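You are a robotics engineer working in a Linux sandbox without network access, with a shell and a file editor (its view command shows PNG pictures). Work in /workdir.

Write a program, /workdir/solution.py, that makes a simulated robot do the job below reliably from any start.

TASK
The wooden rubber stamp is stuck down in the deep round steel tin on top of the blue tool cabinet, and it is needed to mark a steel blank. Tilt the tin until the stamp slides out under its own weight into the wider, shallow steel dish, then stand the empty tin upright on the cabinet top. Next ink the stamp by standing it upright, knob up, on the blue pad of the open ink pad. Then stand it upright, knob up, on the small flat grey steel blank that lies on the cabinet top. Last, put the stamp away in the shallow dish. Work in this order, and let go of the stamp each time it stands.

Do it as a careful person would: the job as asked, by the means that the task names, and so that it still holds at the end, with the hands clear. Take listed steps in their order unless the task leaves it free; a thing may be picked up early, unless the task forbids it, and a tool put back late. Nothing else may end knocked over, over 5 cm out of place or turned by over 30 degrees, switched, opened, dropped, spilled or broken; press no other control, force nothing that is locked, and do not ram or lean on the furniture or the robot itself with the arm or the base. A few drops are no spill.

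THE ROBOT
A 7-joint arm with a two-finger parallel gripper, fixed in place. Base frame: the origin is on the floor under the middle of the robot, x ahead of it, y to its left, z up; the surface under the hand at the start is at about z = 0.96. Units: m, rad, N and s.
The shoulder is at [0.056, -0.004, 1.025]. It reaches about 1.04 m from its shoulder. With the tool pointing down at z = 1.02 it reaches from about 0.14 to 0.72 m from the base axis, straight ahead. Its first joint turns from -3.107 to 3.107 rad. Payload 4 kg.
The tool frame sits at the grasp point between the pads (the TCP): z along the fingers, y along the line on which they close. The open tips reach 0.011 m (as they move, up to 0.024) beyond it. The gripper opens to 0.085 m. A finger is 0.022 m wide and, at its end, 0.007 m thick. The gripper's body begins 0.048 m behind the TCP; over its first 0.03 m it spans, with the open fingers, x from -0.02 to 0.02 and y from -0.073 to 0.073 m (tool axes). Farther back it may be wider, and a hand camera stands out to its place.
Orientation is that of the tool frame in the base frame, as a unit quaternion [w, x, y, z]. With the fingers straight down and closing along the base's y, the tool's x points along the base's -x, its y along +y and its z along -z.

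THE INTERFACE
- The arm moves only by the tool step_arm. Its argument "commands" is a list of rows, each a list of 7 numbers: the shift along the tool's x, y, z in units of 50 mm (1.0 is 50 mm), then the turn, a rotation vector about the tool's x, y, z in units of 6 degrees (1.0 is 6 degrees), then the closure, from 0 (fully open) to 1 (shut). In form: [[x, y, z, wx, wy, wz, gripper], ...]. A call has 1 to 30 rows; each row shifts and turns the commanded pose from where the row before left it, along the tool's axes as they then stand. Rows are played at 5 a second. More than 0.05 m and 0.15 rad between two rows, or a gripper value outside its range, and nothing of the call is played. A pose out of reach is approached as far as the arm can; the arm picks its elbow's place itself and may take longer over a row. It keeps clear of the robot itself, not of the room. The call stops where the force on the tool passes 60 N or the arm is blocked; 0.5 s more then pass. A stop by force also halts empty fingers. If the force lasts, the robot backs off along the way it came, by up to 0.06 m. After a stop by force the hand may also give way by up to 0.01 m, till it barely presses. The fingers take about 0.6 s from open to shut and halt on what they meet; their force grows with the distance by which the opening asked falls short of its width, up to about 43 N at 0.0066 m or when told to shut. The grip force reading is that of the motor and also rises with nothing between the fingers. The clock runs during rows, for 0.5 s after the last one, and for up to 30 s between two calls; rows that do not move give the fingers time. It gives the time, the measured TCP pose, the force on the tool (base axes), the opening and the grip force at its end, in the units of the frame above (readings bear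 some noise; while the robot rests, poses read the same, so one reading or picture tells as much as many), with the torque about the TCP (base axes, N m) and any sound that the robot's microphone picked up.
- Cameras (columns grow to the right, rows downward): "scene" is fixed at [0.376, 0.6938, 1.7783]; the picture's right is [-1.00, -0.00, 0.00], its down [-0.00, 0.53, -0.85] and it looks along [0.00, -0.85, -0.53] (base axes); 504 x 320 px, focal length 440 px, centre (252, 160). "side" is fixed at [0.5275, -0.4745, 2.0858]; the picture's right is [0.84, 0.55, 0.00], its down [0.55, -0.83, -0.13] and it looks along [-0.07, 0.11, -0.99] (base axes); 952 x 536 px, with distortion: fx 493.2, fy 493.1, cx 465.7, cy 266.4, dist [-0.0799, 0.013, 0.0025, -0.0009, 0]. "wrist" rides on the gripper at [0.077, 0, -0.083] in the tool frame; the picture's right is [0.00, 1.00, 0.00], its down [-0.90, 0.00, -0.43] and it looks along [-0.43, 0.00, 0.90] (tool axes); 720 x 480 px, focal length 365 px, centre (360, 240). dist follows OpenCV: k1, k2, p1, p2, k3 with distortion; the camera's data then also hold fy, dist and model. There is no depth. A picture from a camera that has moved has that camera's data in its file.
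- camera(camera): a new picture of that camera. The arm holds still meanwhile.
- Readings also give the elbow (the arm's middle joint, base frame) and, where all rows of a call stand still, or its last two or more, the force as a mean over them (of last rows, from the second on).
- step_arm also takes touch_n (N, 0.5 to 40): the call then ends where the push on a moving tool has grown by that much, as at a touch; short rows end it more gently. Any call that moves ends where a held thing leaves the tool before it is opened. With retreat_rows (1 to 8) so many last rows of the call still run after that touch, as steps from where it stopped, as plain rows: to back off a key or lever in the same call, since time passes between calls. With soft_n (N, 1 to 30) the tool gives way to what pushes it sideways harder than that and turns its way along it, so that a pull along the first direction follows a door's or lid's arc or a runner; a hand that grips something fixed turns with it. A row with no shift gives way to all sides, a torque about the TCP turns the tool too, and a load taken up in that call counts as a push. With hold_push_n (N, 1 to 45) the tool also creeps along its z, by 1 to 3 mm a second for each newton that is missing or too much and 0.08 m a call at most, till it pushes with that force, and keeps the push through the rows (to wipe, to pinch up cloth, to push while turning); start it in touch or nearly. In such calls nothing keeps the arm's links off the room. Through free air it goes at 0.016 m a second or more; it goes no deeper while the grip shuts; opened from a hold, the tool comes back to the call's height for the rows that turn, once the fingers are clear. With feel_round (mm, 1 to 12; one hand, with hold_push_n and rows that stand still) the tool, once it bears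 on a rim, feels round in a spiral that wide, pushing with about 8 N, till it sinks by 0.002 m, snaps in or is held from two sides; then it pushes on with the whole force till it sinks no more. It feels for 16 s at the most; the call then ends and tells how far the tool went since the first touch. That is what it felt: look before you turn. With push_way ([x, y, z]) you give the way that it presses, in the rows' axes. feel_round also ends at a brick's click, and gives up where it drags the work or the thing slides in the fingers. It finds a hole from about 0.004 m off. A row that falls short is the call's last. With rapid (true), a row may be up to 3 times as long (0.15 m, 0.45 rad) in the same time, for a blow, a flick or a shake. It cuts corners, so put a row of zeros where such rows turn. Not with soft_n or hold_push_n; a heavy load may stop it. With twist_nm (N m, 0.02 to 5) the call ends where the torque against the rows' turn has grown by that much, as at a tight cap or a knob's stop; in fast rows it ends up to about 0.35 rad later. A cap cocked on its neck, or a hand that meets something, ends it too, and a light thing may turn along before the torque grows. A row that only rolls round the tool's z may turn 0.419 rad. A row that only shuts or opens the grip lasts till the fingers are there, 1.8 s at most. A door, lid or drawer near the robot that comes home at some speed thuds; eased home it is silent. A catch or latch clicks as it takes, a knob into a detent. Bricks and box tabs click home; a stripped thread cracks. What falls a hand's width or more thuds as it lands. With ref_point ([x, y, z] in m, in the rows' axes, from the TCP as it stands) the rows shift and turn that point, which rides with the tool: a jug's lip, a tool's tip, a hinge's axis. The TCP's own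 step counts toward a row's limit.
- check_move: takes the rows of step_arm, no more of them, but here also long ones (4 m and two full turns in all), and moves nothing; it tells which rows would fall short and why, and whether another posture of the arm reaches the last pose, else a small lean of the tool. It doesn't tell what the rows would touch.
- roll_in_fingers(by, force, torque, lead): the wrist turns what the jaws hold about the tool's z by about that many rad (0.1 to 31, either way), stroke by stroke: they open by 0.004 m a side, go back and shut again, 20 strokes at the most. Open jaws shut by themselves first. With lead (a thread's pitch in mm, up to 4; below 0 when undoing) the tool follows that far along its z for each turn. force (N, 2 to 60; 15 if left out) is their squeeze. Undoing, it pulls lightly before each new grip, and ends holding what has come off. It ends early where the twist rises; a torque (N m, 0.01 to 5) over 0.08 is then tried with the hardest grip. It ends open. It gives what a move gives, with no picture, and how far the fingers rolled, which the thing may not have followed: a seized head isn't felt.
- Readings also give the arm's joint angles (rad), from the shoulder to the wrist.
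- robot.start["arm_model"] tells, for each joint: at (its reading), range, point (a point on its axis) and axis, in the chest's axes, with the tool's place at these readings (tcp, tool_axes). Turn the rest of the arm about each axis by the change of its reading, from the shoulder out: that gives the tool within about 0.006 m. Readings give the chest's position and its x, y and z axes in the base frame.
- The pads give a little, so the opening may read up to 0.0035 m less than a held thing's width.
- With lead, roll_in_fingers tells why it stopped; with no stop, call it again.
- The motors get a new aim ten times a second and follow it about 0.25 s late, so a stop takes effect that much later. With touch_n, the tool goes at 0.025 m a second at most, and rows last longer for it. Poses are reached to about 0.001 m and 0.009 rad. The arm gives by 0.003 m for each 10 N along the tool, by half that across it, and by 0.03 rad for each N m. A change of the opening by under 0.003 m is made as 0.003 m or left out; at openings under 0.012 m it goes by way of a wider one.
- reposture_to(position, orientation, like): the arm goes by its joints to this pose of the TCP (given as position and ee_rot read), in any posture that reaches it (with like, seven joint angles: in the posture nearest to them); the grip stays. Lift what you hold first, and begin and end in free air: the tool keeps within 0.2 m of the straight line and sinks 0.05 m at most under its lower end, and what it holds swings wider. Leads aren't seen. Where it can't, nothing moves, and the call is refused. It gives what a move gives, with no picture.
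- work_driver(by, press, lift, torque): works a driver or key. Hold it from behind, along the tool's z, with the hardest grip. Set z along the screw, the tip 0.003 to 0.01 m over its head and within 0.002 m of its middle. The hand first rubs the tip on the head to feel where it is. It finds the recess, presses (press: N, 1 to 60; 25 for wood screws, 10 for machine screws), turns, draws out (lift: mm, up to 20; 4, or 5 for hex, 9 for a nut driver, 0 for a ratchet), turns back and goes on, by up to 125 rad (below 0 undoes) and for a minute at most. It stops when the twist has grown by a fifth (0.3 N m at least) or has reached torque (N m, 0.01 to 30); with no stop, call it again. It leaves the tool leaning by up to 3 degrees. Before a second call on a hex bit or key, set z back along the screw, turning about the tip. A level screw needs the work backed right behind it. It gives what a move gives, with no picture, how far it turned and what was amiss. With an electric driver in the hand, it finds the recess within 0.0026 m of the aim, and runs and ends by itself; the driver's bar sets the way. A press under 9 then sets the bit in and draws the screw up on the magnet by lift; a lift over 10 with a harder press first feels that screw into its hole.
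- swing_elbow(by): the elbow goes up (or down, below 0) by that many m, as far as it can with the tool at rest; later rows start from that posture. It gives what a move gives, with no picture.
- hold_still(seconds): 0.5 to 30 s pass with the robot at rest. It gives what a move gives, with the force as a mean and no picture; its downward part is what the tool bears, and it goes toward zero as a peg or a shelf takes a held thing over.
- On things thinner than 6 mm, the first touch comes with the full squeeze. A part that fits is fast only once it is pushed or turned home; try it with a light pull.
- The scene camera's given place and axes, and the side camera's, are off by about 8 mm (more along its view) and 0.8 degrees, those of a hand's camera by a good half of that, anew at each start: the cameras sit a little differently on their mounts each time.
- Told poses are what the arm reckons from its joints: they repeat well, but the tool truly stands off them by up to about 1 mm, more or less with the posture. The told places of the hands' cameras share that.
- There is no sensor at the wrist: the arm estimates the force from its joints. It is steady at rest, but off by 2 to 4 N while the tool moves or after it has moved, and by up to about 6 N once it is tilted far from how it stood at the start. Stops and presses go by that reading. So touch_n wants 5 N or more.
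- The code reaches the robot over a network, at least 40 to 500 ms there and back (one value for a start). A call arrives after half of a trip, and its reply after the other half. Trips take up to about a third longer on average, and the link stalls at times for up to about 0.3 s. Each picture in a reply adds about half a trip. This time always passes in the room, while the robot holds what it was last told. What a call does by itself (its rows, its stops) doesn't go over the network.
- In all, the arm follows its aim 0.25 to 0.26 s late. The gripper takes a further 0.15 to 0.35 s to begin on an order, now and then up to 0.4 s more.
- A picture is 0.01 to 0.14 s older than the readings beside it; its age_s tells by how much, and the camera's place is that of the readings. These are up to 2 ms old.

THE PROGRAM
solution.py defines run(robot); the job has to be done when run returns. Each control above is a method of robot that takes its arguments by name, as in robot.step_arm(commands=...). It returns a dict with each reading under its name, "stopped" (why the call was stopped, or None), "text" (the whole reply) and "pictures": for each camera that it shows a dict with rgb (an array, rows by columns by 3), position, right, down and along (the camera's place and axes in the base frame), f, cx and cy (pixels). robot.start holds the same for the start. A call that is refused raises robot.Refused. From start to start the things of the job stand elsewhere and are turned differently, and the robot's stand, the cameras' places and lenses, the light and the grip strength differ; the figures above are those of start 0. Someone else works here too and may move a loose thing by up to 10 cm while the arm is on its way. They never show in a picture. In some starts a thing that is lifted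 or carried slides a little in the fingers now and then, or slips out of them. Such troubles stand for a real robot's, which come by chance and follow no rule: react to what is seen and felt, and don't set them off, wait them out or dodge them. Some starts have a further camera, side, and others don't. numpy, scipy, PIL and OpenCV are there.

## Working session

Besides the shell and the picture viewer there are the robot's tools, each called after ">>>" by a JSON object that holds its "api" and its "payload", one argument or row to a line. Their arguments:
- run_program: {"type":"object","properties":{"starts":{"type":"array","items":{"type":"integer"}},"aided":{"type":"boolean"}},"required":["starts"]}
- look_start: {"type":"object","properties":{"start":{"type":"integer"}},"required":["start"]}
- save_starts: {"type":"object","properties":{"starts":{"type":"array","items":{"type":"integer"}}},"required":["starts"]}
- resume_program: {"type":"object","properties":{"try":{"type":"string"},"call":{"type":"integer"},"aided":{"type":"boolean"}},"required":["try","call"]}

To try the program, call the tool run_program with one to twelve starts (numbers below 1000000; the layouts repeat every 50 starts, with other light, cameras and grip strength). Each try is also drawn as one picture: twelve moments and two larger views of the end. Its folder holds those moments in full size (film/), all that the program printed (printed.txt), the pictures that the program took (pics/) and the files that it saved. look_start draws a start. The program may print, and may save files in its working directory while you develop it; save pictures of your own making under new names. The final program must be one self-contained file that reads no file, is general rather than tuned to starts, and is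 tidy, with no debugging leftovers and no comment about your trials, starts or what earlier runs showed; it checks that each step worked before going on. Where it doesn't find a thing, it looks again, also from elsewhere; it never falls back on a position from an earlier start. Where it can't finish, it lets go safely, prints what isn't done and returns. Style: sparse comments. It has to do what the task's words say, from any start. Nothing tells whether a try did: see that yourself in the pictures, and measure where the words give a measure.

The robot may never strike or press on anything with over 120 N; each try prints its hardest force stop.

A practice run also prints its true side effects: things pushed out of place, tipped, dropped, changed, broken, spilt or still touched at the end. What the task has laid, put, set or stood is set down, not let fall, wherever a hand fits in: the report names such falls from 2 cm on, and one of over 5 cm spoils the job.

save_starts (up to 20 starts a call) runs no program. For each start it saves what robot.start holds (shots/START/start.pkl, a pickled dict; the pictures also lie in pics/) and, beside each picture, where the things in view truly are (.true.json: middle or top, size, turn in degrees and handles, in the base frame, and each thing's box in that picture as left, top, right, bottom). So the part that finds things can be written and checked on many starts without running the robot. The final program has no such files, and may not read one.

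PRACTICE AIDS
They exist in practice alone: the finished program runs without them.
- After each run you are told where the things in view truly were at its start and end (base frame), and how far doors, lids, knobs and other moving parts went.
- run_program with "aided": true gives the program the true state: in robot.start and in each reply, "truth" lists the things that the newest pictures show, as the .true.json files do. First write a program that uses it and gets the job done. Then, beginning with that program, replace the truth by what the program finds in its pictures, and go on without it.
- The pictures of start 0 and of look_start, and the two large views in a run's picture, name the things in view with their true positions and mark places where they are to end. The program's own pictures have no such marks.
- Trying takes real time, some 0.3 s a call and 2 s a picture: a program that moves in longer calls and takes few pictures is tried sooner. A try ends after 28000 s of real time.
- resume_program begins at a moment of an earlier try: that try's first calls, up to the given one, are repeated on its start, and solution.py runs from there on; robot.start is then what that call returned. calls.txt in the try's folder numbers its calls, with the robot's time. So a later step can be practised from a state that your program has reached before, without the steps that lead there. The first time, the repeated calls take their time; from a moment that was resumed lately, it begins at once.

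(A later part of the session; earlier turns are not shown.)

```bash
cd /workdir && cat src/e_plan.py src/d_fit.py
```

```text
# ---------------------------------------------------------------- plans

PINCH_OPENING, KNOB_OPENING = 0.03, 0.043
LOADS = {"tin": TIN_BALLS, "stamp": STAMP_BALLS}
YAWS = np.arange(0, 360, 15) * DEG
LOOKING_DOWN = hand_down(*grid(YAWS, [0.1, 0.43, 0.7]))
POUR_FROM, STEEPEST = 8, 124


def choose(cost, attempt, limit=30):
    """The first comfortable plan among the cheapest candidates, else the least awkward one."""
    best, most, n = None, 0.0, 0
    for n, i in enumerate(np.argsort(cost)[:limit]):
        if cost[i] == np.inf:
            break
        plan, comfort = attempt(i)
        if comfort > most:
            best, most = plan, comfort
        if best is not None and most > 0.2 - 0.015 * n:
            break
    log('  choose', attempt.__qualname__.split('.')[0], int(np.isfinite(cost).sum()), 'tried', n + 1, 'comfort', float(most), 'cost', float(np.min(cost, initial=np.inf)))  #DBG
    return best


def strain(value, least, enough):
    """No cost from enough on, 1 at least, and ruled out below that."""
    return np.where(value < least, np.inf, np.square(np.maximum(enough - value, 0) / (enough - least)))


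def raised(T, height):
    return shift(0, 0, height) @ T


def upright_at(goal, T):
    """T set upright by the least turn, at the goal's place."""
    axis = np.cross(T[:3, 2], UP)
    return pose(goal[:3, 3], Rotation.from_rotvec(axis / np.sinc(tilt(T) / np.pi)).as_matrix() @ T[:3, :3])


def with_load(width, name=None, held=None):
    balls = hand_balls(width)
    return balls if name is None else np.vstack([balls, placed(held, LOADS[name])])


def hand_cost(room, poses, width, skip=()):
    """How tight and how awkward these poses are for the hand."""
    cost = strain(np.minimum(room.kin.ease(poses), room.kin.ease(raised(poses, 0.05))), 0.03, 0.4)
    able = np.isfinite(cost)
    gaps = room.gaps(placed(poses[able], hand_balls(width)), skip)
    cost[able] += strain(gaps[:, :PAD_BALLS].min(-1), 0.0, 0.005) + strain(gaps[:, PAD_BALLS:].min(-1), 0.004, 0.02)
    return cost


def plan_posture(room, q, balls, turned):
    """Easy joint angles, with the tool over the cabinet and turned in one of the given ways, and a clear swing there."""
    poses = pose((room.cabinet @ [0, -0.1, 0.25, 1])[:3]) @ turned
    joints = np.concatenate([room.kin.solve(poses, branch) for branch in (1, -1)])

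    def attempt(i):
        swing = room.kin.chain(np.linspace(q, joints[i], 25))[0]
        return joints[i], 10 * (room.gap(swing, balls).min() - 0.015)
    return choose(strain(room.kin.margin(joints), 0.0, 0.9) + 0.05 * norm(joints - q), attempt)


def plan_look(room, arm, balls, view, turned, point, radius, distance):
    """A way to a pose, turned in one of the given ways, that has the circle about the point in sight."""
    mount = inv(view.hand) @ view.T
    i, x, y, far = grid(np.arange(len(turned)), np.linspace(-0.5, 0.5, 5), np.linspace(-0.45, 0.15, 5), [1.0, 1.3])
    rays = np.c_[x, y, 1 + 0 * x] / np.sqrt(1 + x * x + y * y)[:, None]
    cameras = turned[i] @ mount
    sight = (cameras[:, :3, :3] @ rays[..., None])[..., 0]
    cameras[:, :3, 3] = point - distance * far[:, None] * sight
    poses = cameras @ inv(mount)
    circle = point + np.vstack([ring(radius, n=16), ring(radius / 2, n=8)])
    seen = sample(view.free, view.lens(apply(inv(cameras), circle))).mean(-1)
    cost = (4 * (1 - seen) + 2 * (1 + sight[:, 2]) + (1 - rays[:, 2]) + 0.6 * (far - 1)
            + 0.1 * room.travel(arm.q, poses) + 0.5 * strain(room.kin.ease(poses), 0.03, 0.5))
    cost[np.argsort(cost)[400:]] = np.inf
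    able = np.isfinite(cost)
    cost[able] += strain(room.gap(poses[able], balls), 0.012, 0.025)

    def attempt(i):
        way, _, comfort = room.route(arm.q, arm.T, poses[i], balls)
        return way, comfort
    return choose(cost, attempt)


def pinch(side, at):
    """The hand on the tin's wall, in the tin's frame."""
    return turn(2, at) @ shift(TIN_R - 0.003, 0, TIN_H) @ hand_down(side * np.pi / 2, 52 * DEG) @ shift(0, 0, -0.004)


def pour_poses(room, held, steepest):
    """Tool poses from upright to the steepest tilt, for every lip and every heading of the hand."""
    grip = inv(held)
    side = np.sign(np.cross(grip[:3, 3], grip[:3, 2])[2])
    lip, heading = grid(np.array([120, 135, 150]) * DEG, YAWS)
    grips = (turn(2, -bearing(grip[:3, 3]) - side * lip) @ grip)[:, None]
    tilts = np.r_[np.linspace(0, 80, POUR_FROM + 1), 88, 95, 101, 106, 111, np.linspace(116, steepest, 6)]
    back = np.r_[np.full(len(tilts) - 6, 0.028), np.linspace(0.028, 0.06, 6)]
    yaw = heading[:, None] - bearing((turn(1, np.minimum(tilts, 100) * DEG) @ grips)[..., :3, 2])
    tipped = turn(2, yaw) @ turn(1, tilts * DEG)
    height = np.maximum(0.047 - (DISH_R - back) * np.tan((np.maximum(tilts, 78) - 90) * DEG), 0.026)
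    lips = room.things["dish"][:3, 3] + np.stack(np.broadcast_arrays(
        -back * np.cos(yaw[:, -1:]), -back * np.sin(yaw[:, -1:]), height), -1)
    tins = pose(lips) @ tipped @ shift(-TIN_R, 0, -TIN_H)
    middle = tins[:, POUR_FROM:POUR_FROM + 1] @ shift(0, 0, TIN_H / 2)
    tins[:, :POUR_FROM] = pose(middle[..., :3, 3]) @ tipped[:, :POUR_FROM] @ shift(0, 0, -TIN_H / 2)
    poses = tins @ grips
    to_walls = room.to_walls(apply(tins, TIN_POINTS[::7])).min(-1)
    early = slice(0, POUR_FROM + 1)
    poses[:, early] = room.kin.drawn_in(poses[:, early], 1.5 * (0.025 - to_walls[:, early]))
    low = room.gap(poses[:, [-6, -3, -1]], hand_balls(0.0)).min(-1)
    cost = strain(room.kin.ease(poses).min(-1), 0.0, 0.45) + 2 * strain(low, -0.02, 0.016)
    return poses, cost + strain(to_walls[:, POUR_FROM + 1:].min(-1), 0.008, 0.03) + np.abs(lip - 135 * DEG)


def clear_pour(room, poses, held):
    """The pouring poses, raised just enough to touch nothing, and how well they still do."""
    balls = np.vstack([hand_balls(0.0) + [0, 0, 0, 0.005], placed(held, TIN_BALLS)])
    lift = room.lift_needed(poses, balls, np.where(np.arange(len(poses)) < POUR_FROM, 0.014, 0.005))
    lift[:POUR_FROM] = np.maximum(lift, 0.9 * np.roll(lift, -1))[:POUR_FROM]
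    return raised(poses, lift), 10 * min(0.04 - lift[-6:].max(), 0.14 - lift.max())


def plan_pour(room, arm, held, steepest):
    """The way to the dish and the pouring poses."""
    poses, cost = pour_poses(room, held, steepest)

    def attempt(i):
        path, merit = clear_pour(room, poses[i], held)
        way, _, comfort = room.route(arm.q, arm.T, path[0], with_load(0.0, "tin", held), path[1:])
        return (way, path), min(comfort, merit)
    return choose(cost + 0.1 * room.travel(arm.q, poses[:, 0]), attempt)


def plan_pinch(room, arm):
    """The way to above the tin and a grasp from which it can be poured."""
    tin, ahead = room.things["tin"], room.without("tin")
    grasps, pours, costs = [], [], []
    for side in (-1, 1):
        poses, cost = pour_poses(ahead, inv(pinch(side, 0.0)), STEEPEST)
        hands = tin @ pinch(side, YAWS)
        apart = np.abs(wrap(bearing(hands[:, None, :3, 2]) - bearing(poses[:, 0, :3, 2])))
        pairs = (hand_cost(room, hands, PINCH_OPENING, ["tin"]) + 0.1 * room.travel(arm.q, hands))[:, None] + cost
        for j, i in enumerate((pairs + 0.3 * apart).argmin(0)):
            grasps.append(hands[i]), pours.append(poses[j]), costs.append(pairs[i, j] + 0.3 * apart[i, j])

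    def attempt(i):
        grasp, held = grasps[i], inv(grasps[i]) @ tin
        lifted = raised(grasp, 0.03)
        way, q, comfort = room.route(arm.q, arm.T, raised(grasp, 0.07), hand_balls(OPEN), [grasp, lifted])
        if comfort > 0:
            path, merit = clear_pour(ahead, pours[i], held)
            onward = ahead.route(q, lifted, path[0], with_load(0.0, "tin", held), path[1:])[2]
            comfort = min(comfort, onward, merit)
        return (way, grasp), comfort
    return choose(np.array(costs), attempt, 50)


def plan_set_down(room, arm, name, held, width, goals, costs):
    """The way to above one of the goals, and the tool's pose there."""
    poses = goals @ inv(held)

    def attempt(i):
        way, _, comfort = room.route(arm.q, arm.T, raised(poses[i], 0.035), with_load(width, name, held), [poses[i]])
        return (way, poses[i]), comfort
    return choose(costs + hand_cost(room, poses, width) + 0.1 * room.travel(arm.q, poses), attempt)


def standing_goals(room, name):
    """Upright poses of the stamp in the middle of a thing, and their costs."""
    if name == "dish":
        yaws, costs = YAWS, 0 * YAWS
    else:
        off, half = grid(np.array([-24, -12, 0, 12, 24] if name == "pad" else [-8, 0, 8]), [0, 180])
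        yaws, costs = (off + half) * DEG, 0.8 * np.square(off / off.max())
    return room.things[name] @ shift(0, 0, LEVELS[name]) @ turn(2, yaws), costs


def tin_goals(room, near):
    """Upright poses of the tin on free parts of the mat, and their costs."""
    places, costs = room.free_places(near, TIN_R)
    i, yaw = grid(np.argsort(costs)[:120:4], YAWS)
    return pose(places[i]) @ turn(2, yaw), 8 * costs[i]


def spare_goals(room, stamp, upright):
    """Poses for a change of grip, in the dish or on the mat: upright, or as it lies with the knob towards the robot."""
    base = room.kin.shoulder * [1, 1, 0]
    outward = room.cabinet[:3, 3] * [1, 1, 0] - base
    places, costs = room.free_places(base + 0.48 * outward / norm(outward), 0.045)
    best = np.argsort(costs)[:72:12]
    places = np.vstack([along(room.things["dish"], DISH_FLOOR), places[best]])
    costs = np.r_[0, 0.2 + 4 * costs[best]]
    if upright:
        i, yaw = grid(np.arange(len(places)), YAWS)
        return pose(places[i]) @ turn(2, yaw), costs[i]
    i, off, flip = grid(np.arange(len(places)), np.arange(-90, 91, 30) * DEG, [0, np.pi])
    x, y, z = places[i].T
    poses = resting(x, y, bearing(base - places[i]) + off, z)[1 if abs(stamp[2, 0]) < 0.7 else 2]
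    return poses @ turn(2, flip), costs[i] + 0.4 * np.abs(off)


def stamp_grasps(stamp, height):
    """Tool poses on the handle at that height, and their costs."""
    lying = tilt(stamp) > 30 * DEG
    leans = np.arange(-105, 106, 7.5) if height == KNOB else np.array([-97, -90, -83, 83, 90, 97])
    roll, lean, lower, rise = grid(YAWS, leans * DEG, [0, 0.005] if lying and height == KNOB else [0],
                                   [0.002, 0.006] if lying else [0])
    grasps = raised(stamp @ shift(0, 0, height - lower) @ hand_down(roll, lean) @ shift(0, 0, -0.012), rise)
    cost = strain(-grasps[:, 2, 2], 0.3, 0.9) + 80 * lower + 60 * rise
    return grasps, cost + 0.3 * np.square(np.sin(roll)) + 0.1 * np.abs(lean) + 0.4 * np.maximum(lean - 0.3, 0)


def plan_pick(room, arm, height, goals, costs):
    """The way to above the stamp, and a grasp at that height of its handle that suits one of the goals."""
    stamp, ahead = room.things["stamp"], room.without("stamp")
    grasps, cost = stamp_grasps(stamp, height)
    cost += hand_cost(room, grasps, KNOB_OPENING) + 0.1 * room.travel(arm.q, grasps)
    able = np.flatnonzero(np.isfinite(cost))
    g, k = grid(able, np.arange(len(goals)))
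    puts = goals[k] @ inv(stamp) @ grasps[g]
    total = cost[g] + costs[k] + 2 * strain(-puts[:, 2, 2], -0.05, 0.9) + strain(room.kin.ease(puts), 0.03, 0.4)
    total += 0.15 * norm(rotvec(inv(grasps[g]) @ puts)) if len(g) else 0
    total[np.argsort(total)[1500:]] = np.inf
    able = np.isfinite(total)
    total[able] += hand_cost(ahead, puts[able], KNOB_OPENING)

    def attempt(i):
        grasp, held = grasps[g[i]], inv(grasps[g[i]]) @ stamp
        lifted = raised(grasp, 0.04)
        way, q, comfort = room.route(arm.q, arm.T, raised(grasp, 0.05), hand_balls(arm.width), [grasp, lifted])
        if comfort > 0:
            balls = with_load(0.03, "stamp", held)
            comfort = min(comfort, ahead.route(q, lifted, raised(puts[i], 0.035), balls, [puts[i]])[2])
        return (way, grasp), comfort
    return choose(total, attempt, 40)

# ---------------------------------------------------------------- the stamp and the held tin

def box(x, y, z):
    return np.stack(grid([-x, x], [-y, y], z), -1)


STAMP_PARTS = [
    np.vstack([box(0.0283, 0.0133, [0.0025, 0.0163]), box(0.03, 0.0133, [0.004, 0.0145]),
               box(0.0283, 0.015, [0.004, 0.0145])]),
    np.vstack([ring(0.0085, 0.016, 12), ring(0.0066, 0.034, 12)]),
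    np.vstack([ring(r, z, 16) for r, z in ((0.0066, 0.034), (0.0137, 0.054), (0.0154, 0.06), (0.0146, 0.066),
                                           (0.0115, 0.071), (0.0075, 0.074), (0.002, 0.0756))])]
STAMP_LABELS = [box(0.025, 0, [0.0045, 0.0155]) + (0, y, 0) for y in (-0.015, 0.015)]
STAMP_POINTS = np.vstack(STAMP_PARTS)
STAMP_MIDDLE = 0.035
TIN_POINTS = np.vstack([ring(TIN_R, z, 36) for z in np.linspace(0, TIN_H, 9)])


def resting(x, y, yaw, z):
    """The ways in which the stamp rests on a level, with its middle over x, y."""
    sideways = turn(1, np.pi / 2)
    return [standing(x, y, yaw, z + height) @ R @ shift(0, 0, -STAMP_MIDDLE)
            for height, R in ((STAMP_MIDDLE, np.eye(4)), (0.016, sideways @ turn(2, np.pi / 2)),
                              (0.023, turn(1, 105 * DEG)))]


def warmth(view, balance):
    r, g, b = cv2.split(blur(view.rgb * balance, 0.8))
    return (r - b) / (r + g + b + 30)


def wood_spots(view, balance):
    """The middles of up to three wood-coloured patches, the densest first."""
    size = 0.014 * view.focal[0] / (view.T[2, 3] - TOP - 0.03)
    wood = blur(np.clip((warmth(view, balance) - 0.08) / 0.1, 0, 1).astype(np.float32) * view.free, size)
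    for _ in range(3):
        _, density, _, uv = cv2.minMaxLoc(wood)
        if density > 0.15:
            yield np.array(uv)
        cv2.circle(wood, uv, int(4 * size), 0, -1)


def total(image, mask):
    return cv2.mean(image, mask)[0] * cv2.countNonZero(mask)


class Silhouette:
    """Compares the stamp's outline with the wood-coloured part of a picture about a point."""

    def __init__(self, view, balance, point, span=0.085):
        self.view = view
        self.zoom = 1400 * norm(point - view.T[:3, 3]) / view.focal[0]
        size = int(2 * span * 1400)
        self.corner = view.project(point) - size / 2 / self.zoom
        warp = np.c_[np.eye(2), -self.corner] * self.zoom
        warm, self.free = (cv2.warpAffine(a, warp, (size, size)) for a in (warmth(view, balance), view.free))
        core = warm[(warm > 0.1) & (self.free > 0)]
        wood = np.clip(np.percentile(core, 70), 0.16, 0.26) if core.size > 100 else 0.2
        ground = np.clip(np.ma.median(np.ma.array(warm, mask=self.free == 0)).item(), -0.04, 0.04)
        level = ground + 0.43 * (wood - ground)
        self.evidence = np.clip((warm - level) / 0.035, -self.free, 1).astype(np.float32)

    def masks(self, poses):
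        """The stamp's silhouettes, with the value 2 on the side that may bear the label."""
        cuts = np.cumsum([len(p) for p in STAMP_PARTS + STAMP_LABELS])[:-1]
        uv = (self.view.project(apply(poses, np.vstack(STAMP_PARTS + STAMP_LABELS))) - self.corner) * self.zoom
        facing = (inv(poses) @ self.view.T[:, 3])[:, 1] > 0
        for points, side in zip((np.clip(uv, -2000, 2000) * 16).astype(np.int32), facing):
            block, neck, knob, *labels = np.split(points, cuts)
            mask = np.zeros(self.evidence.shape, np.uint8)
            for part, value in ((block, 1), (labels[int(side)], 2), (neck, 1), (knob, 1)):
                cv2.fillConvexPoly(mask, cv2.convexHull(part), value, cv2.LINE_8, 4)
            yield mask

    def match(self, poses):
        return np.array([total(self.evidence, m) - min(total(self.evidence, m & 2), 0) for m in self.masks(poses)])

    def quality(self, T, least_seen=0.3):
        wood = next(self.masks(T[None])) & 1
        return total(self.evidence * self.free, wood) / max(total(self.free, wood), least_seen * wood.sum(), 1)


def rolled(T):
    return T @ turn(2, np.array([0, -25, 25, -55, 55, 90]) * DEG)


def fit_stamp(silhouettes, guesses, spread, stiffness, pivot=STAMP_MIDDLE, frame=np.eye(4)):
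    """Refine the guesses by shifts and turns along the frame's axes; gives the best pose and its quality."""
    results = []
    for n, guess in enumerate(guesses):
        at = pose(along(guess, pivot), frame[:3, :3])

        def poses(X):
            return at @ pose(X[:, :3], Rotation.from_rotvec(X[:, 3:]).as_matrix()) @ inv(at) @ guess

        def score(X):
            return sum(s.match(poses(X)) for s in silhouettes) - stiffness * (2 * np.log1p(np.square(X / spread) / 2)).sum(-1)

        best, value = climb(score, np.zeros(6), spread, 14, 72)
        results.append((value + 3 * stiffness * (n == 0), poses(best[None])[0]))
    T = max(results, key=lambda r: r[0])[1]
    quality = min(s.quality(T) for s in silhouettes)
    log('  stamp fit', along(T, 0.039), along(T, KNOB), 'tilt', round(tilt(T) / DEG), 'yaw', round(bearing(T[:3, 0]) / DEG), 'xz', T[2, 0], 'q', quality, [int(r[0]) for r in results])  #DBG
    return T, quality


def spot_stamp(view, balance, point, level):
    """The stamp's pose from one picture, given a point near its middle and the level that it rests on."""
    silhouette = Silhouette(view, balance, point)
    offsets = np.arange(-0.024, 0.025, 0.008)
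    dx, dy, yaw = grid(offsets, offsets, np.arange(0, 360, 15) * DEG)
    guesses = [poses[silhouette.match(poses).argmax()] for poses in resting(point[0] + dx, point[1] + dy, yaw, level)]
    spread = np.array([0.005, 0.005, 0.002, 0.06, 0.06, 0.15])
    T, quality = fit_stamp([silhouette], guesses, spread, 15.0)
    if quality > 0.3 and tilt(T) > 30 * DEG:
        T, quality = fit_stamp([silhouette], rolled(T), spread * [0.5, 0.5, 0.5, 2, 2, 1], 15.0)
    if tilt(T) < 6 * DEG:
        ray = along(T, STAMP_MIDDLE) - view.T[:3, 3]
        T = pose(ray * np.clip(level - T[2, 3], -0.007, 0.007) / ray[2]) @ T
    return T, silhouette.quality(T, 0.85) * (apply(T, STAMP_POINTS)[:, 2].min() > TOP - 0.008)


def fit_held_stamp(view, balance, held):
    """The stamp's pose in the fingers, where it may have slid or swung about the pads."""
    guess, height = view.hand @ held, along(inv(held), 0.012)[2]
    pivot = pose(along(guess, height), view.hand[:3, :3])
    changes = [*turn(1, np.array([0, -0.5, 0.5, -1.0, 1.0])), *shift(0, 0, np.array([-0.012, 0.01]))]
    guesses = [*(pivot @ np.array(changes) @ inv(pivot) @ guess), *rolled(guess)[1:3]]
    return fit_stamp([Silhouette(view, balance, along(guess, 0.045))], guesses,
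                     np.array([0.0012, 0.003, 0.005, 0.2, 0.07, 0.07]), 25.0, height, view.T)


def fit_tin(view, guess, spread, frame):
    """Refine the tin's pose by its rim, with shifts and turns about the frame; gives pose and quality."""
    rim = ring(TIN_R - 0.001, TIN_H, 90)

    def poses(X):
        return frame @ pose(X[:, :3], Rotation.from_rotvec(X[:, 3:]).as_matrix()) @ inv(frame) @ guess

    def scorer(sigma):
        c, s = edge_field(view.rgb, sigma, 0.04)

        def score(X):
            uv = view.project(apply(poses(X), rim))
            twice = 2 * bearing(np.roll(uv, 1, -2) - np.roll(uv, -1, -2))
            free = sample(view.free, uv)
            along = -sample(c, uv) * np.cos(twice) - sample(s, uv) * np.sin(twice)
            return (along * free).sum(-1) / np.maximum(free.sum(-1), 25) - 0.003 * np.square(X / spread).sum(-1)
        return score

    coarse, fine = scorer(4.0), scorer(1.3)
    starts = [np.zeros(6)] + [climb(coarse, np.zeros(6), k * spread, 10, 400)[0] for k in (0.5, 1.5)]
    best, value = max((climb(fine, x, 0.25 * spread, 12, 160) for x in starts), key=lambda r: r[1])
    log('  tin fit', best[:3] * 1000, best[3:] / DEG, value, 'centre', apply(poses(best[None])[0], [[0, 0, TIN_H / 2]])[0], tilt(poses(best[None])[0]) / DEG)  #DBG
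    return poses(best[None])[0], value
```

```bash
cd /workdir && cat src/c_vision.py
```

```text
# ---------------------------------------------------------------- pictures

def camera_pose(picture):
    axes = np.c_[picture["right"], picture["down"], picture["along"]]
    return pose(picture["position"], Rotation.from_matrix(axes).as_matrix())


def blur(image, sigma):
    return cv2.GaussianBlur(image, (0, 0), sigma)


def sample(image, uv):
    return ndimage.map_coordinates(image, [uv[..., 1], uv[..., 0]], order=1, mode="constant")


def slopes(image, sigma):
    soft = blur(image, sigma)
    return cv2.Sobel(soft, cv2.CV_32F, 1, 0) / 8, cv2.Sobel(soft, cv2.CV_32F, 0, 1) / 8


def edge_field(rgb, sigma, floor):
    """Cosine and sine of twice the edges' direction, near 1 in size on a clear edge."""
    gx, gy = slopes(np.log(rgb + 15), 0.8)
    c, s = blur((gx * gx - gy * gy).mean(-1), sigma), blur((2 * gx * gy).mean(-1), sigma)
    size = np.hypot(c, s) + floor ** 2
    return c / size, s / size


def blueness(rgb):
    r, g, b = cv2.split(blur(rgb, 0.8))
    return np.clip(((b - np.maximum(r, g)) / (b + 20) - 0.15) / 0.15, 0, 1)


def climb(score, start, spread, rounds=12, count=120):
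    """Random search for the best parameters; score takes one candidate per row."""
    rng = np.random.default_rng(0)
    best, cov = np.array(start, float), np.diag(np.square(spread))
    centre = best
    for _ in range(rounds):
        tries = np.vstack([best, centre, rng.multivariate_normal(centre, cov, count)])
        values = score(tries)
        elite = tries[np.argsort(-values)[:count // 8]]
        cov = 0.35 * cov + 0.65 * (elite - centre).T @ (elite - centre) / len(elite)
        best, centre = elite[0], elite.mean(0)
    return best, values.max()


class View:
    def __init__(self, picture, T=None, hand=None, width=OPEN):
        self.rgb = np.asarray(picture["rgb"], np.float32)
        self.T = camera_pose(picture) if T is None else T
        self.focal = np.array([picture["f"], picture.get("fy", picture["f"])])
        self.centre = np.array([picture["cx"], picture["cy"]]) - 0.5
        self.dist = picture.get("dist")
        self.hand = hand
        self.free = np.zeros(self.rgb.shape[:2], np.float32)
        self.free[3:-3, 3:-3] = 1
        if hand is not None:
            self.mask_fingers(width)

    def mask_fingers(self, width):
        half, tip = width / 2, tip_reach(width)
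        for side in (-1, 1):
            for wide, near, far, back, front in ((0.012, -0.0005, 0.0085, 0.04, -0.001),
                                                 (0.011, 0.007, 0.015, 0.04, 0.005),
                                                 (0.02, -0.002, 0.032, 0.052, 0.036),
                                                 (0.02, -0.004, 0.05, 0.07, 0.046)):
                corners = np.stack(grid([-wide, wide], side * (half + np.array([near, far])),
                                        [tip - back, tip - front]), -1)
                self.hide(apply(self.hand, corners))

    def hide(self, points):
        cv2.fillConvexPoly(self.free, cv2.convexHull(self.project(points).round().astype(np.int32)), 0)

    def past(self, points):
        """This view without the part that the points cover."""
        view = copy.copy(self)
        view.free = self.free.copy()
        view.hide(points)
        return view

    def lens(self, local):
        xy = local[..., :2] / np.maximum(local[..., 2:], 0.01)
        if self.dist is not None:
            k1, k2, p1, p2, k3 = self.dist
            x, y = np.clip(np.moveaxis(xy, -1, 0), -1.5, 1.5)
            r = x * x + y * y
            g = 1 + r * (k1 + r * (k2 + r * k3))
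            xy = np.stack([x * g + 2 * p1 * x * y + p2 * (r + 2 * x * x),
                           y * g + 2 * p2 * x * y + p1 * (r + 2 * y * y)], -1)
        return xy * self.focal + self.centre

    def project(self, points):
        return self.lens((points - self.T[:3, 3]) @ self.T[:3, :3])

    def on_plane(self, uv, z):
        ray = self.T[:3, :3] @ np.r_[(uv - self.centre) / self.focal, 1]
        return self.T[:3, 3] + ray * (z - self.T[2, 3]) / ray[2]

    def from_above(self, x, y, z):
        """The level plane at z, and how much of it is in sight."""
        uv = self.project(np.stack(np.broadcast_arrays(x, y, z), -1)).astype(np.float32)
        rgb = cv2.remap(self.rgb, uv, None, cv2.INTER_LINEAR, borderMode=cv2.BORDER_REPLICATE)
        free = cv2.remap(self.free, uv, None, cv2.INTER_NEAREST)
        return rgb, cv2.erode(free, np.ones((3, 3)))


def calibrate(views, mount):
    """The wrist camera's pose in the tool frame, from the light sides of the open pads."""
    near, far, front, back = 0.0441, 0.0493, 0.0088, -0.026
    points, inward = [], []
    for side in (-1, 1):
        for z in np.linspace(back + 0.002, front - 0.005, 12):
            points += [(0.011, side * near, z), (0.011, side * far, z)]
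            inward += [(0, side, 0), (0, -side, 0)]
        for y in np.linspace(near, far, 6)[1:-1]:
            points += [(0.011, side * y, back), (0.011, side * y, front)]
            inward += [(0, 0, 1), (0, 0, -1)]
    points, inward = np.array(points), np.array(inward)
    red = np.mean([np.log(v.rgb[..., 0] + 15) for v in views], 0)

    def mounts(X):
        return shift(*X[:, :3].T) @ turn(2, X[:, 3]) @ mount

    def score(X, sigma):
        soft = blur(red, sigma)
        inner, outer = (sample(soft, views[0].lens(apply(inv(mounts(X)), points + k * 3e-4 * sigma * inward)))
                        for k in (1, -1))
        return ((inner - outer) / (np.abs(inner - outer) + 0.4)).mean(-1)

    steps = np.arange(-0.015, 0.015, 0.001)
    coarse = np.stack(grid(steps, steps, steps, [0.0]), -1)
    best = coarse[score(coarse, 2.0).argmax()]
    best, value = climb(lambda X: score(X, 1.0), best, [0.0006, 0.0006, 0.0006, 0.005], 20)
    log('calibrated', best * 1000, value)  #DBG
    return mounts(best[None])[0], value


def outline(shape, yaw, grow=0.0):
    """Points and outward normals of a circle (a radius) or a rectangle (two sides)."""
    if np.isscalar(shape):
        normals = ring(1.0, n=160)[:, :2]
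        return normals * (shape + grow), normals
    a, b = np.array(shape) / 2 + grow
    u, v = np.linspace(-a, a, 62)[3:-3], np.linspace(-b, b, 42)[3:-3]
    points = np.r_[np.c_[u, 0 * u + b], np.c_[0 * v + a, v]]
    normals = np.r_[np.c_[0 * u, 0 * u + 1], np.c_[0 * v + 1, 0 * v]]
    R = turn(2, yaw)[:2, :2]
    return np.r_[points, -points] @ R.T, np.r_[normals, -normals] @ R.T


def along_outline(image, points, weights, cell):
    """For every place, the weighted mean of the image at the points about it."""
    n = int(np.abs(points).max() / cell) + 2
    kernel = np.zeros((2 * n + 1, 2 * n + 1), np.float32)
    at = points / cell + n
    base = np.floor(at).astype(int)
    for corner in ((0, 0), (0, 1), (1, 0), (1, 1)):
        share = np.prod(1 - np.abs(base + corner - at), -1)
        np.add.at(kernel, (base[:, 1] + corner[1], base[:, 0] + corner[0]), share * weights / len(points))
    return cv2.filter2D(image, -1, kernel, borderType=cv2.BORDER_CONSTANT)


def best_place(x, y, score, yaws):
    """The pose on the grid with the highest score(yaw), and that score."""
    def peak(yaw):
        values = score(yaw)
        return values.max(), yaw, values.argmax()

    value, yaw, i = max(map(peak, yaws))
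    if len(yaws) > 1:
        value, yaw, i = max(map(peak, yaw + (yaws[1] - yaws[0]) * np.linspace(-0.6, 0.6, 7)))
    return standing(x.flat[i], y.flat[i], yaw), float(value)


def find_cabinet(views, slack):
    """The dark mat in its blue border; the frame's y points away from the robot."""
    cell = 0.006
    x, y = np.meshgrid(np.arange(-0.6, 1.3, cell), np.arange(-1.2, 1.2, cell))
    blue, dark, seen = np.zeros((3,) + x.shape, np.float32)
    for view in views:
        rgb, free = view.from_above(x, y, TOP + 0.008)
        blue += free * blur(cv2.dilate(blueness(rgb), np.ones((slack, slack))), 0.3 + slack / 2)
        dark += free * (1 - blueness(rgb)) * np.clip((130 - rgb.max(-1)) / 40, 0, 1)
        seen += free
    blue, dark = (blue + 0.03) / (seen + 0.1), (dark + 0.08) / (seen + 0.1)

    def score(yaw):
        inside = np.vstack([outline(CABINET, yaw, -g)[0] for g in (0.025, 0.045, 0.1)])
        return along_outline(blue, outline(CABINET, yaw, -0.004)[0], 1, cell) + along_outline(dark, inside, 1, cell)

    T, value = best_place(x, y, score, np.arange(0, 180, 3) * DEG)
    return (T if T[:3, 1] @ T[:3, 3] > 0 else T @ turn(2, np.pi)), value


SHAPES = {"tape": (TAPE_R, TAPE_H), "pad": (PAD, PAD_H), "dish": (DISH_R, DISH_H),
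          "tin": (TIN_R - 0.001, TIN_H), "blank": (BLANK, BLANK_H)}


def find(view, name, cabinet, others, near=None, reach=0.0, least_seen=0.7):
    """Where a thing stands on the cabinet, and how well it matches, from 0 to 1."""
    shape, height = SHAPES[name]
    cell = 0.001 if near is not None and reach < 0.05 else 0.0015
    corners = apply(cabinet, np.stack(grid([-0.34, 0.34], [-0.23, 0.23], [0]), -1))[:, :2]
    low, high = corners.min(0), corners.max(0)
    if near is not None:
        low, high = near[:2, 3] - reach - 0.085, near[:2, 3] + reach + 0.085
    x, y = np.meshgrid(np.arange(low[0], high[0], cell), np.arange(low[1], high[1], cell))
    rgb, free = view.from_above(x, y, TOP + height)
    places = np.stack([x, y, 0 * x], -1)
    inside = np.abs(apply(inv(cabinet), places)[..., :2]) - np.array(CABINET) / 2
    handicap = 2.0 * (inside.max(-1) > (-0.02 if name == "blank" else -0.03))
    if near is not None:
        handicap += 2.0 * (norm(places[..., :2] - near[:2, 3]) > reach)
    for other, T in others.items():
        if other != name and other in SHAPES and list(SHAPES).index(other) < list(SHAPES).index(name):
            handicap += 0.4 * (norm(places[..., :2] - T[:2, 3]) < 0.05)
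            if (name, other) == ("blank", "pad"):
                local = np.abs(apply(inv(T), places))
                handicap += 0.25 * (np.hypot(local[..., 0], local[..., 1] - 0.072) < 0.022)
    blue = blueness(rgb) * free
    c, s = (f * free for f in edge_field(rgb, 0.0012 / cell, 20 * cell))

    def share(image, yaw, grows):
        points = np.vstack([outline(shape, yaw, grow)[0] for grow in grows])
        return along_outline(image, points, 1, cell) / np.maximum(along_outline(free, points, 1, cell), least_seen)

    def score(yaw):
        points, normals = outline(shape, yaw)
        twice = 2 * bearing(normals)
        seen = np.maximum(along_outline(free, points, 1, cell), least_seen)
        edges = along_outline(c, points, np.cos(twice), cell) + along_outline(s, points, np.sin(twice), cell)
        if name == "tape":
            return 0.6 * share(blue, yaw, (-0.008,)) + 0.4 * edges / seen - share(blue, yaw, (-0.03,)) - handicap
        if name == "pad":
            inside, outside, edge = (share(blue, yaw, grows) for grows in ((-0.004, -0.018), (0.004, 0.008), (-0.001,)))
            return 0.9 * (inside - outside) + 0.15 * (edge - share(blue, yaw, (0.001,))) - handicap
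        return edges / seen - along_outline(blue, outline(shape, yaw, -0.008)[0], 0.5, cell) - handicap

    T, value = best_place(x, y, score, [0.0] if np.isscalar(shape) else np.arange(0, 180, 5) * DEG)
    log('  find', name, T[:2, 3], bearing(T[:3, 0]) / DEG, value)  #DBG
    return T, value



def in_sight(view, name, T):
    """The share of a thing's outline that the picture shows."""
    shape, height = SHAPES[name]
    points = outline(shape, 0.0)[0]
    return sample(view.free, view.project(apply(T, np.c_[points, np.full(len(points), height)]))).mean()


def white_balance(view, cabinet):
    x, y = np.meshgrid(np.arange(-0.28, 0.28, 0.004), np.arange(-0.18, 0.18, 0.004))
    rgb, free = view.from_above(*np.moveaxis(apply(cabinet, np.stack([x, y, 0 * x], -1)), -1, 0))
    mat = np.median(rgb[free > 0], 0) + 5
    log('mat', mat)  #DBG
    return mat.mean() / mat
```

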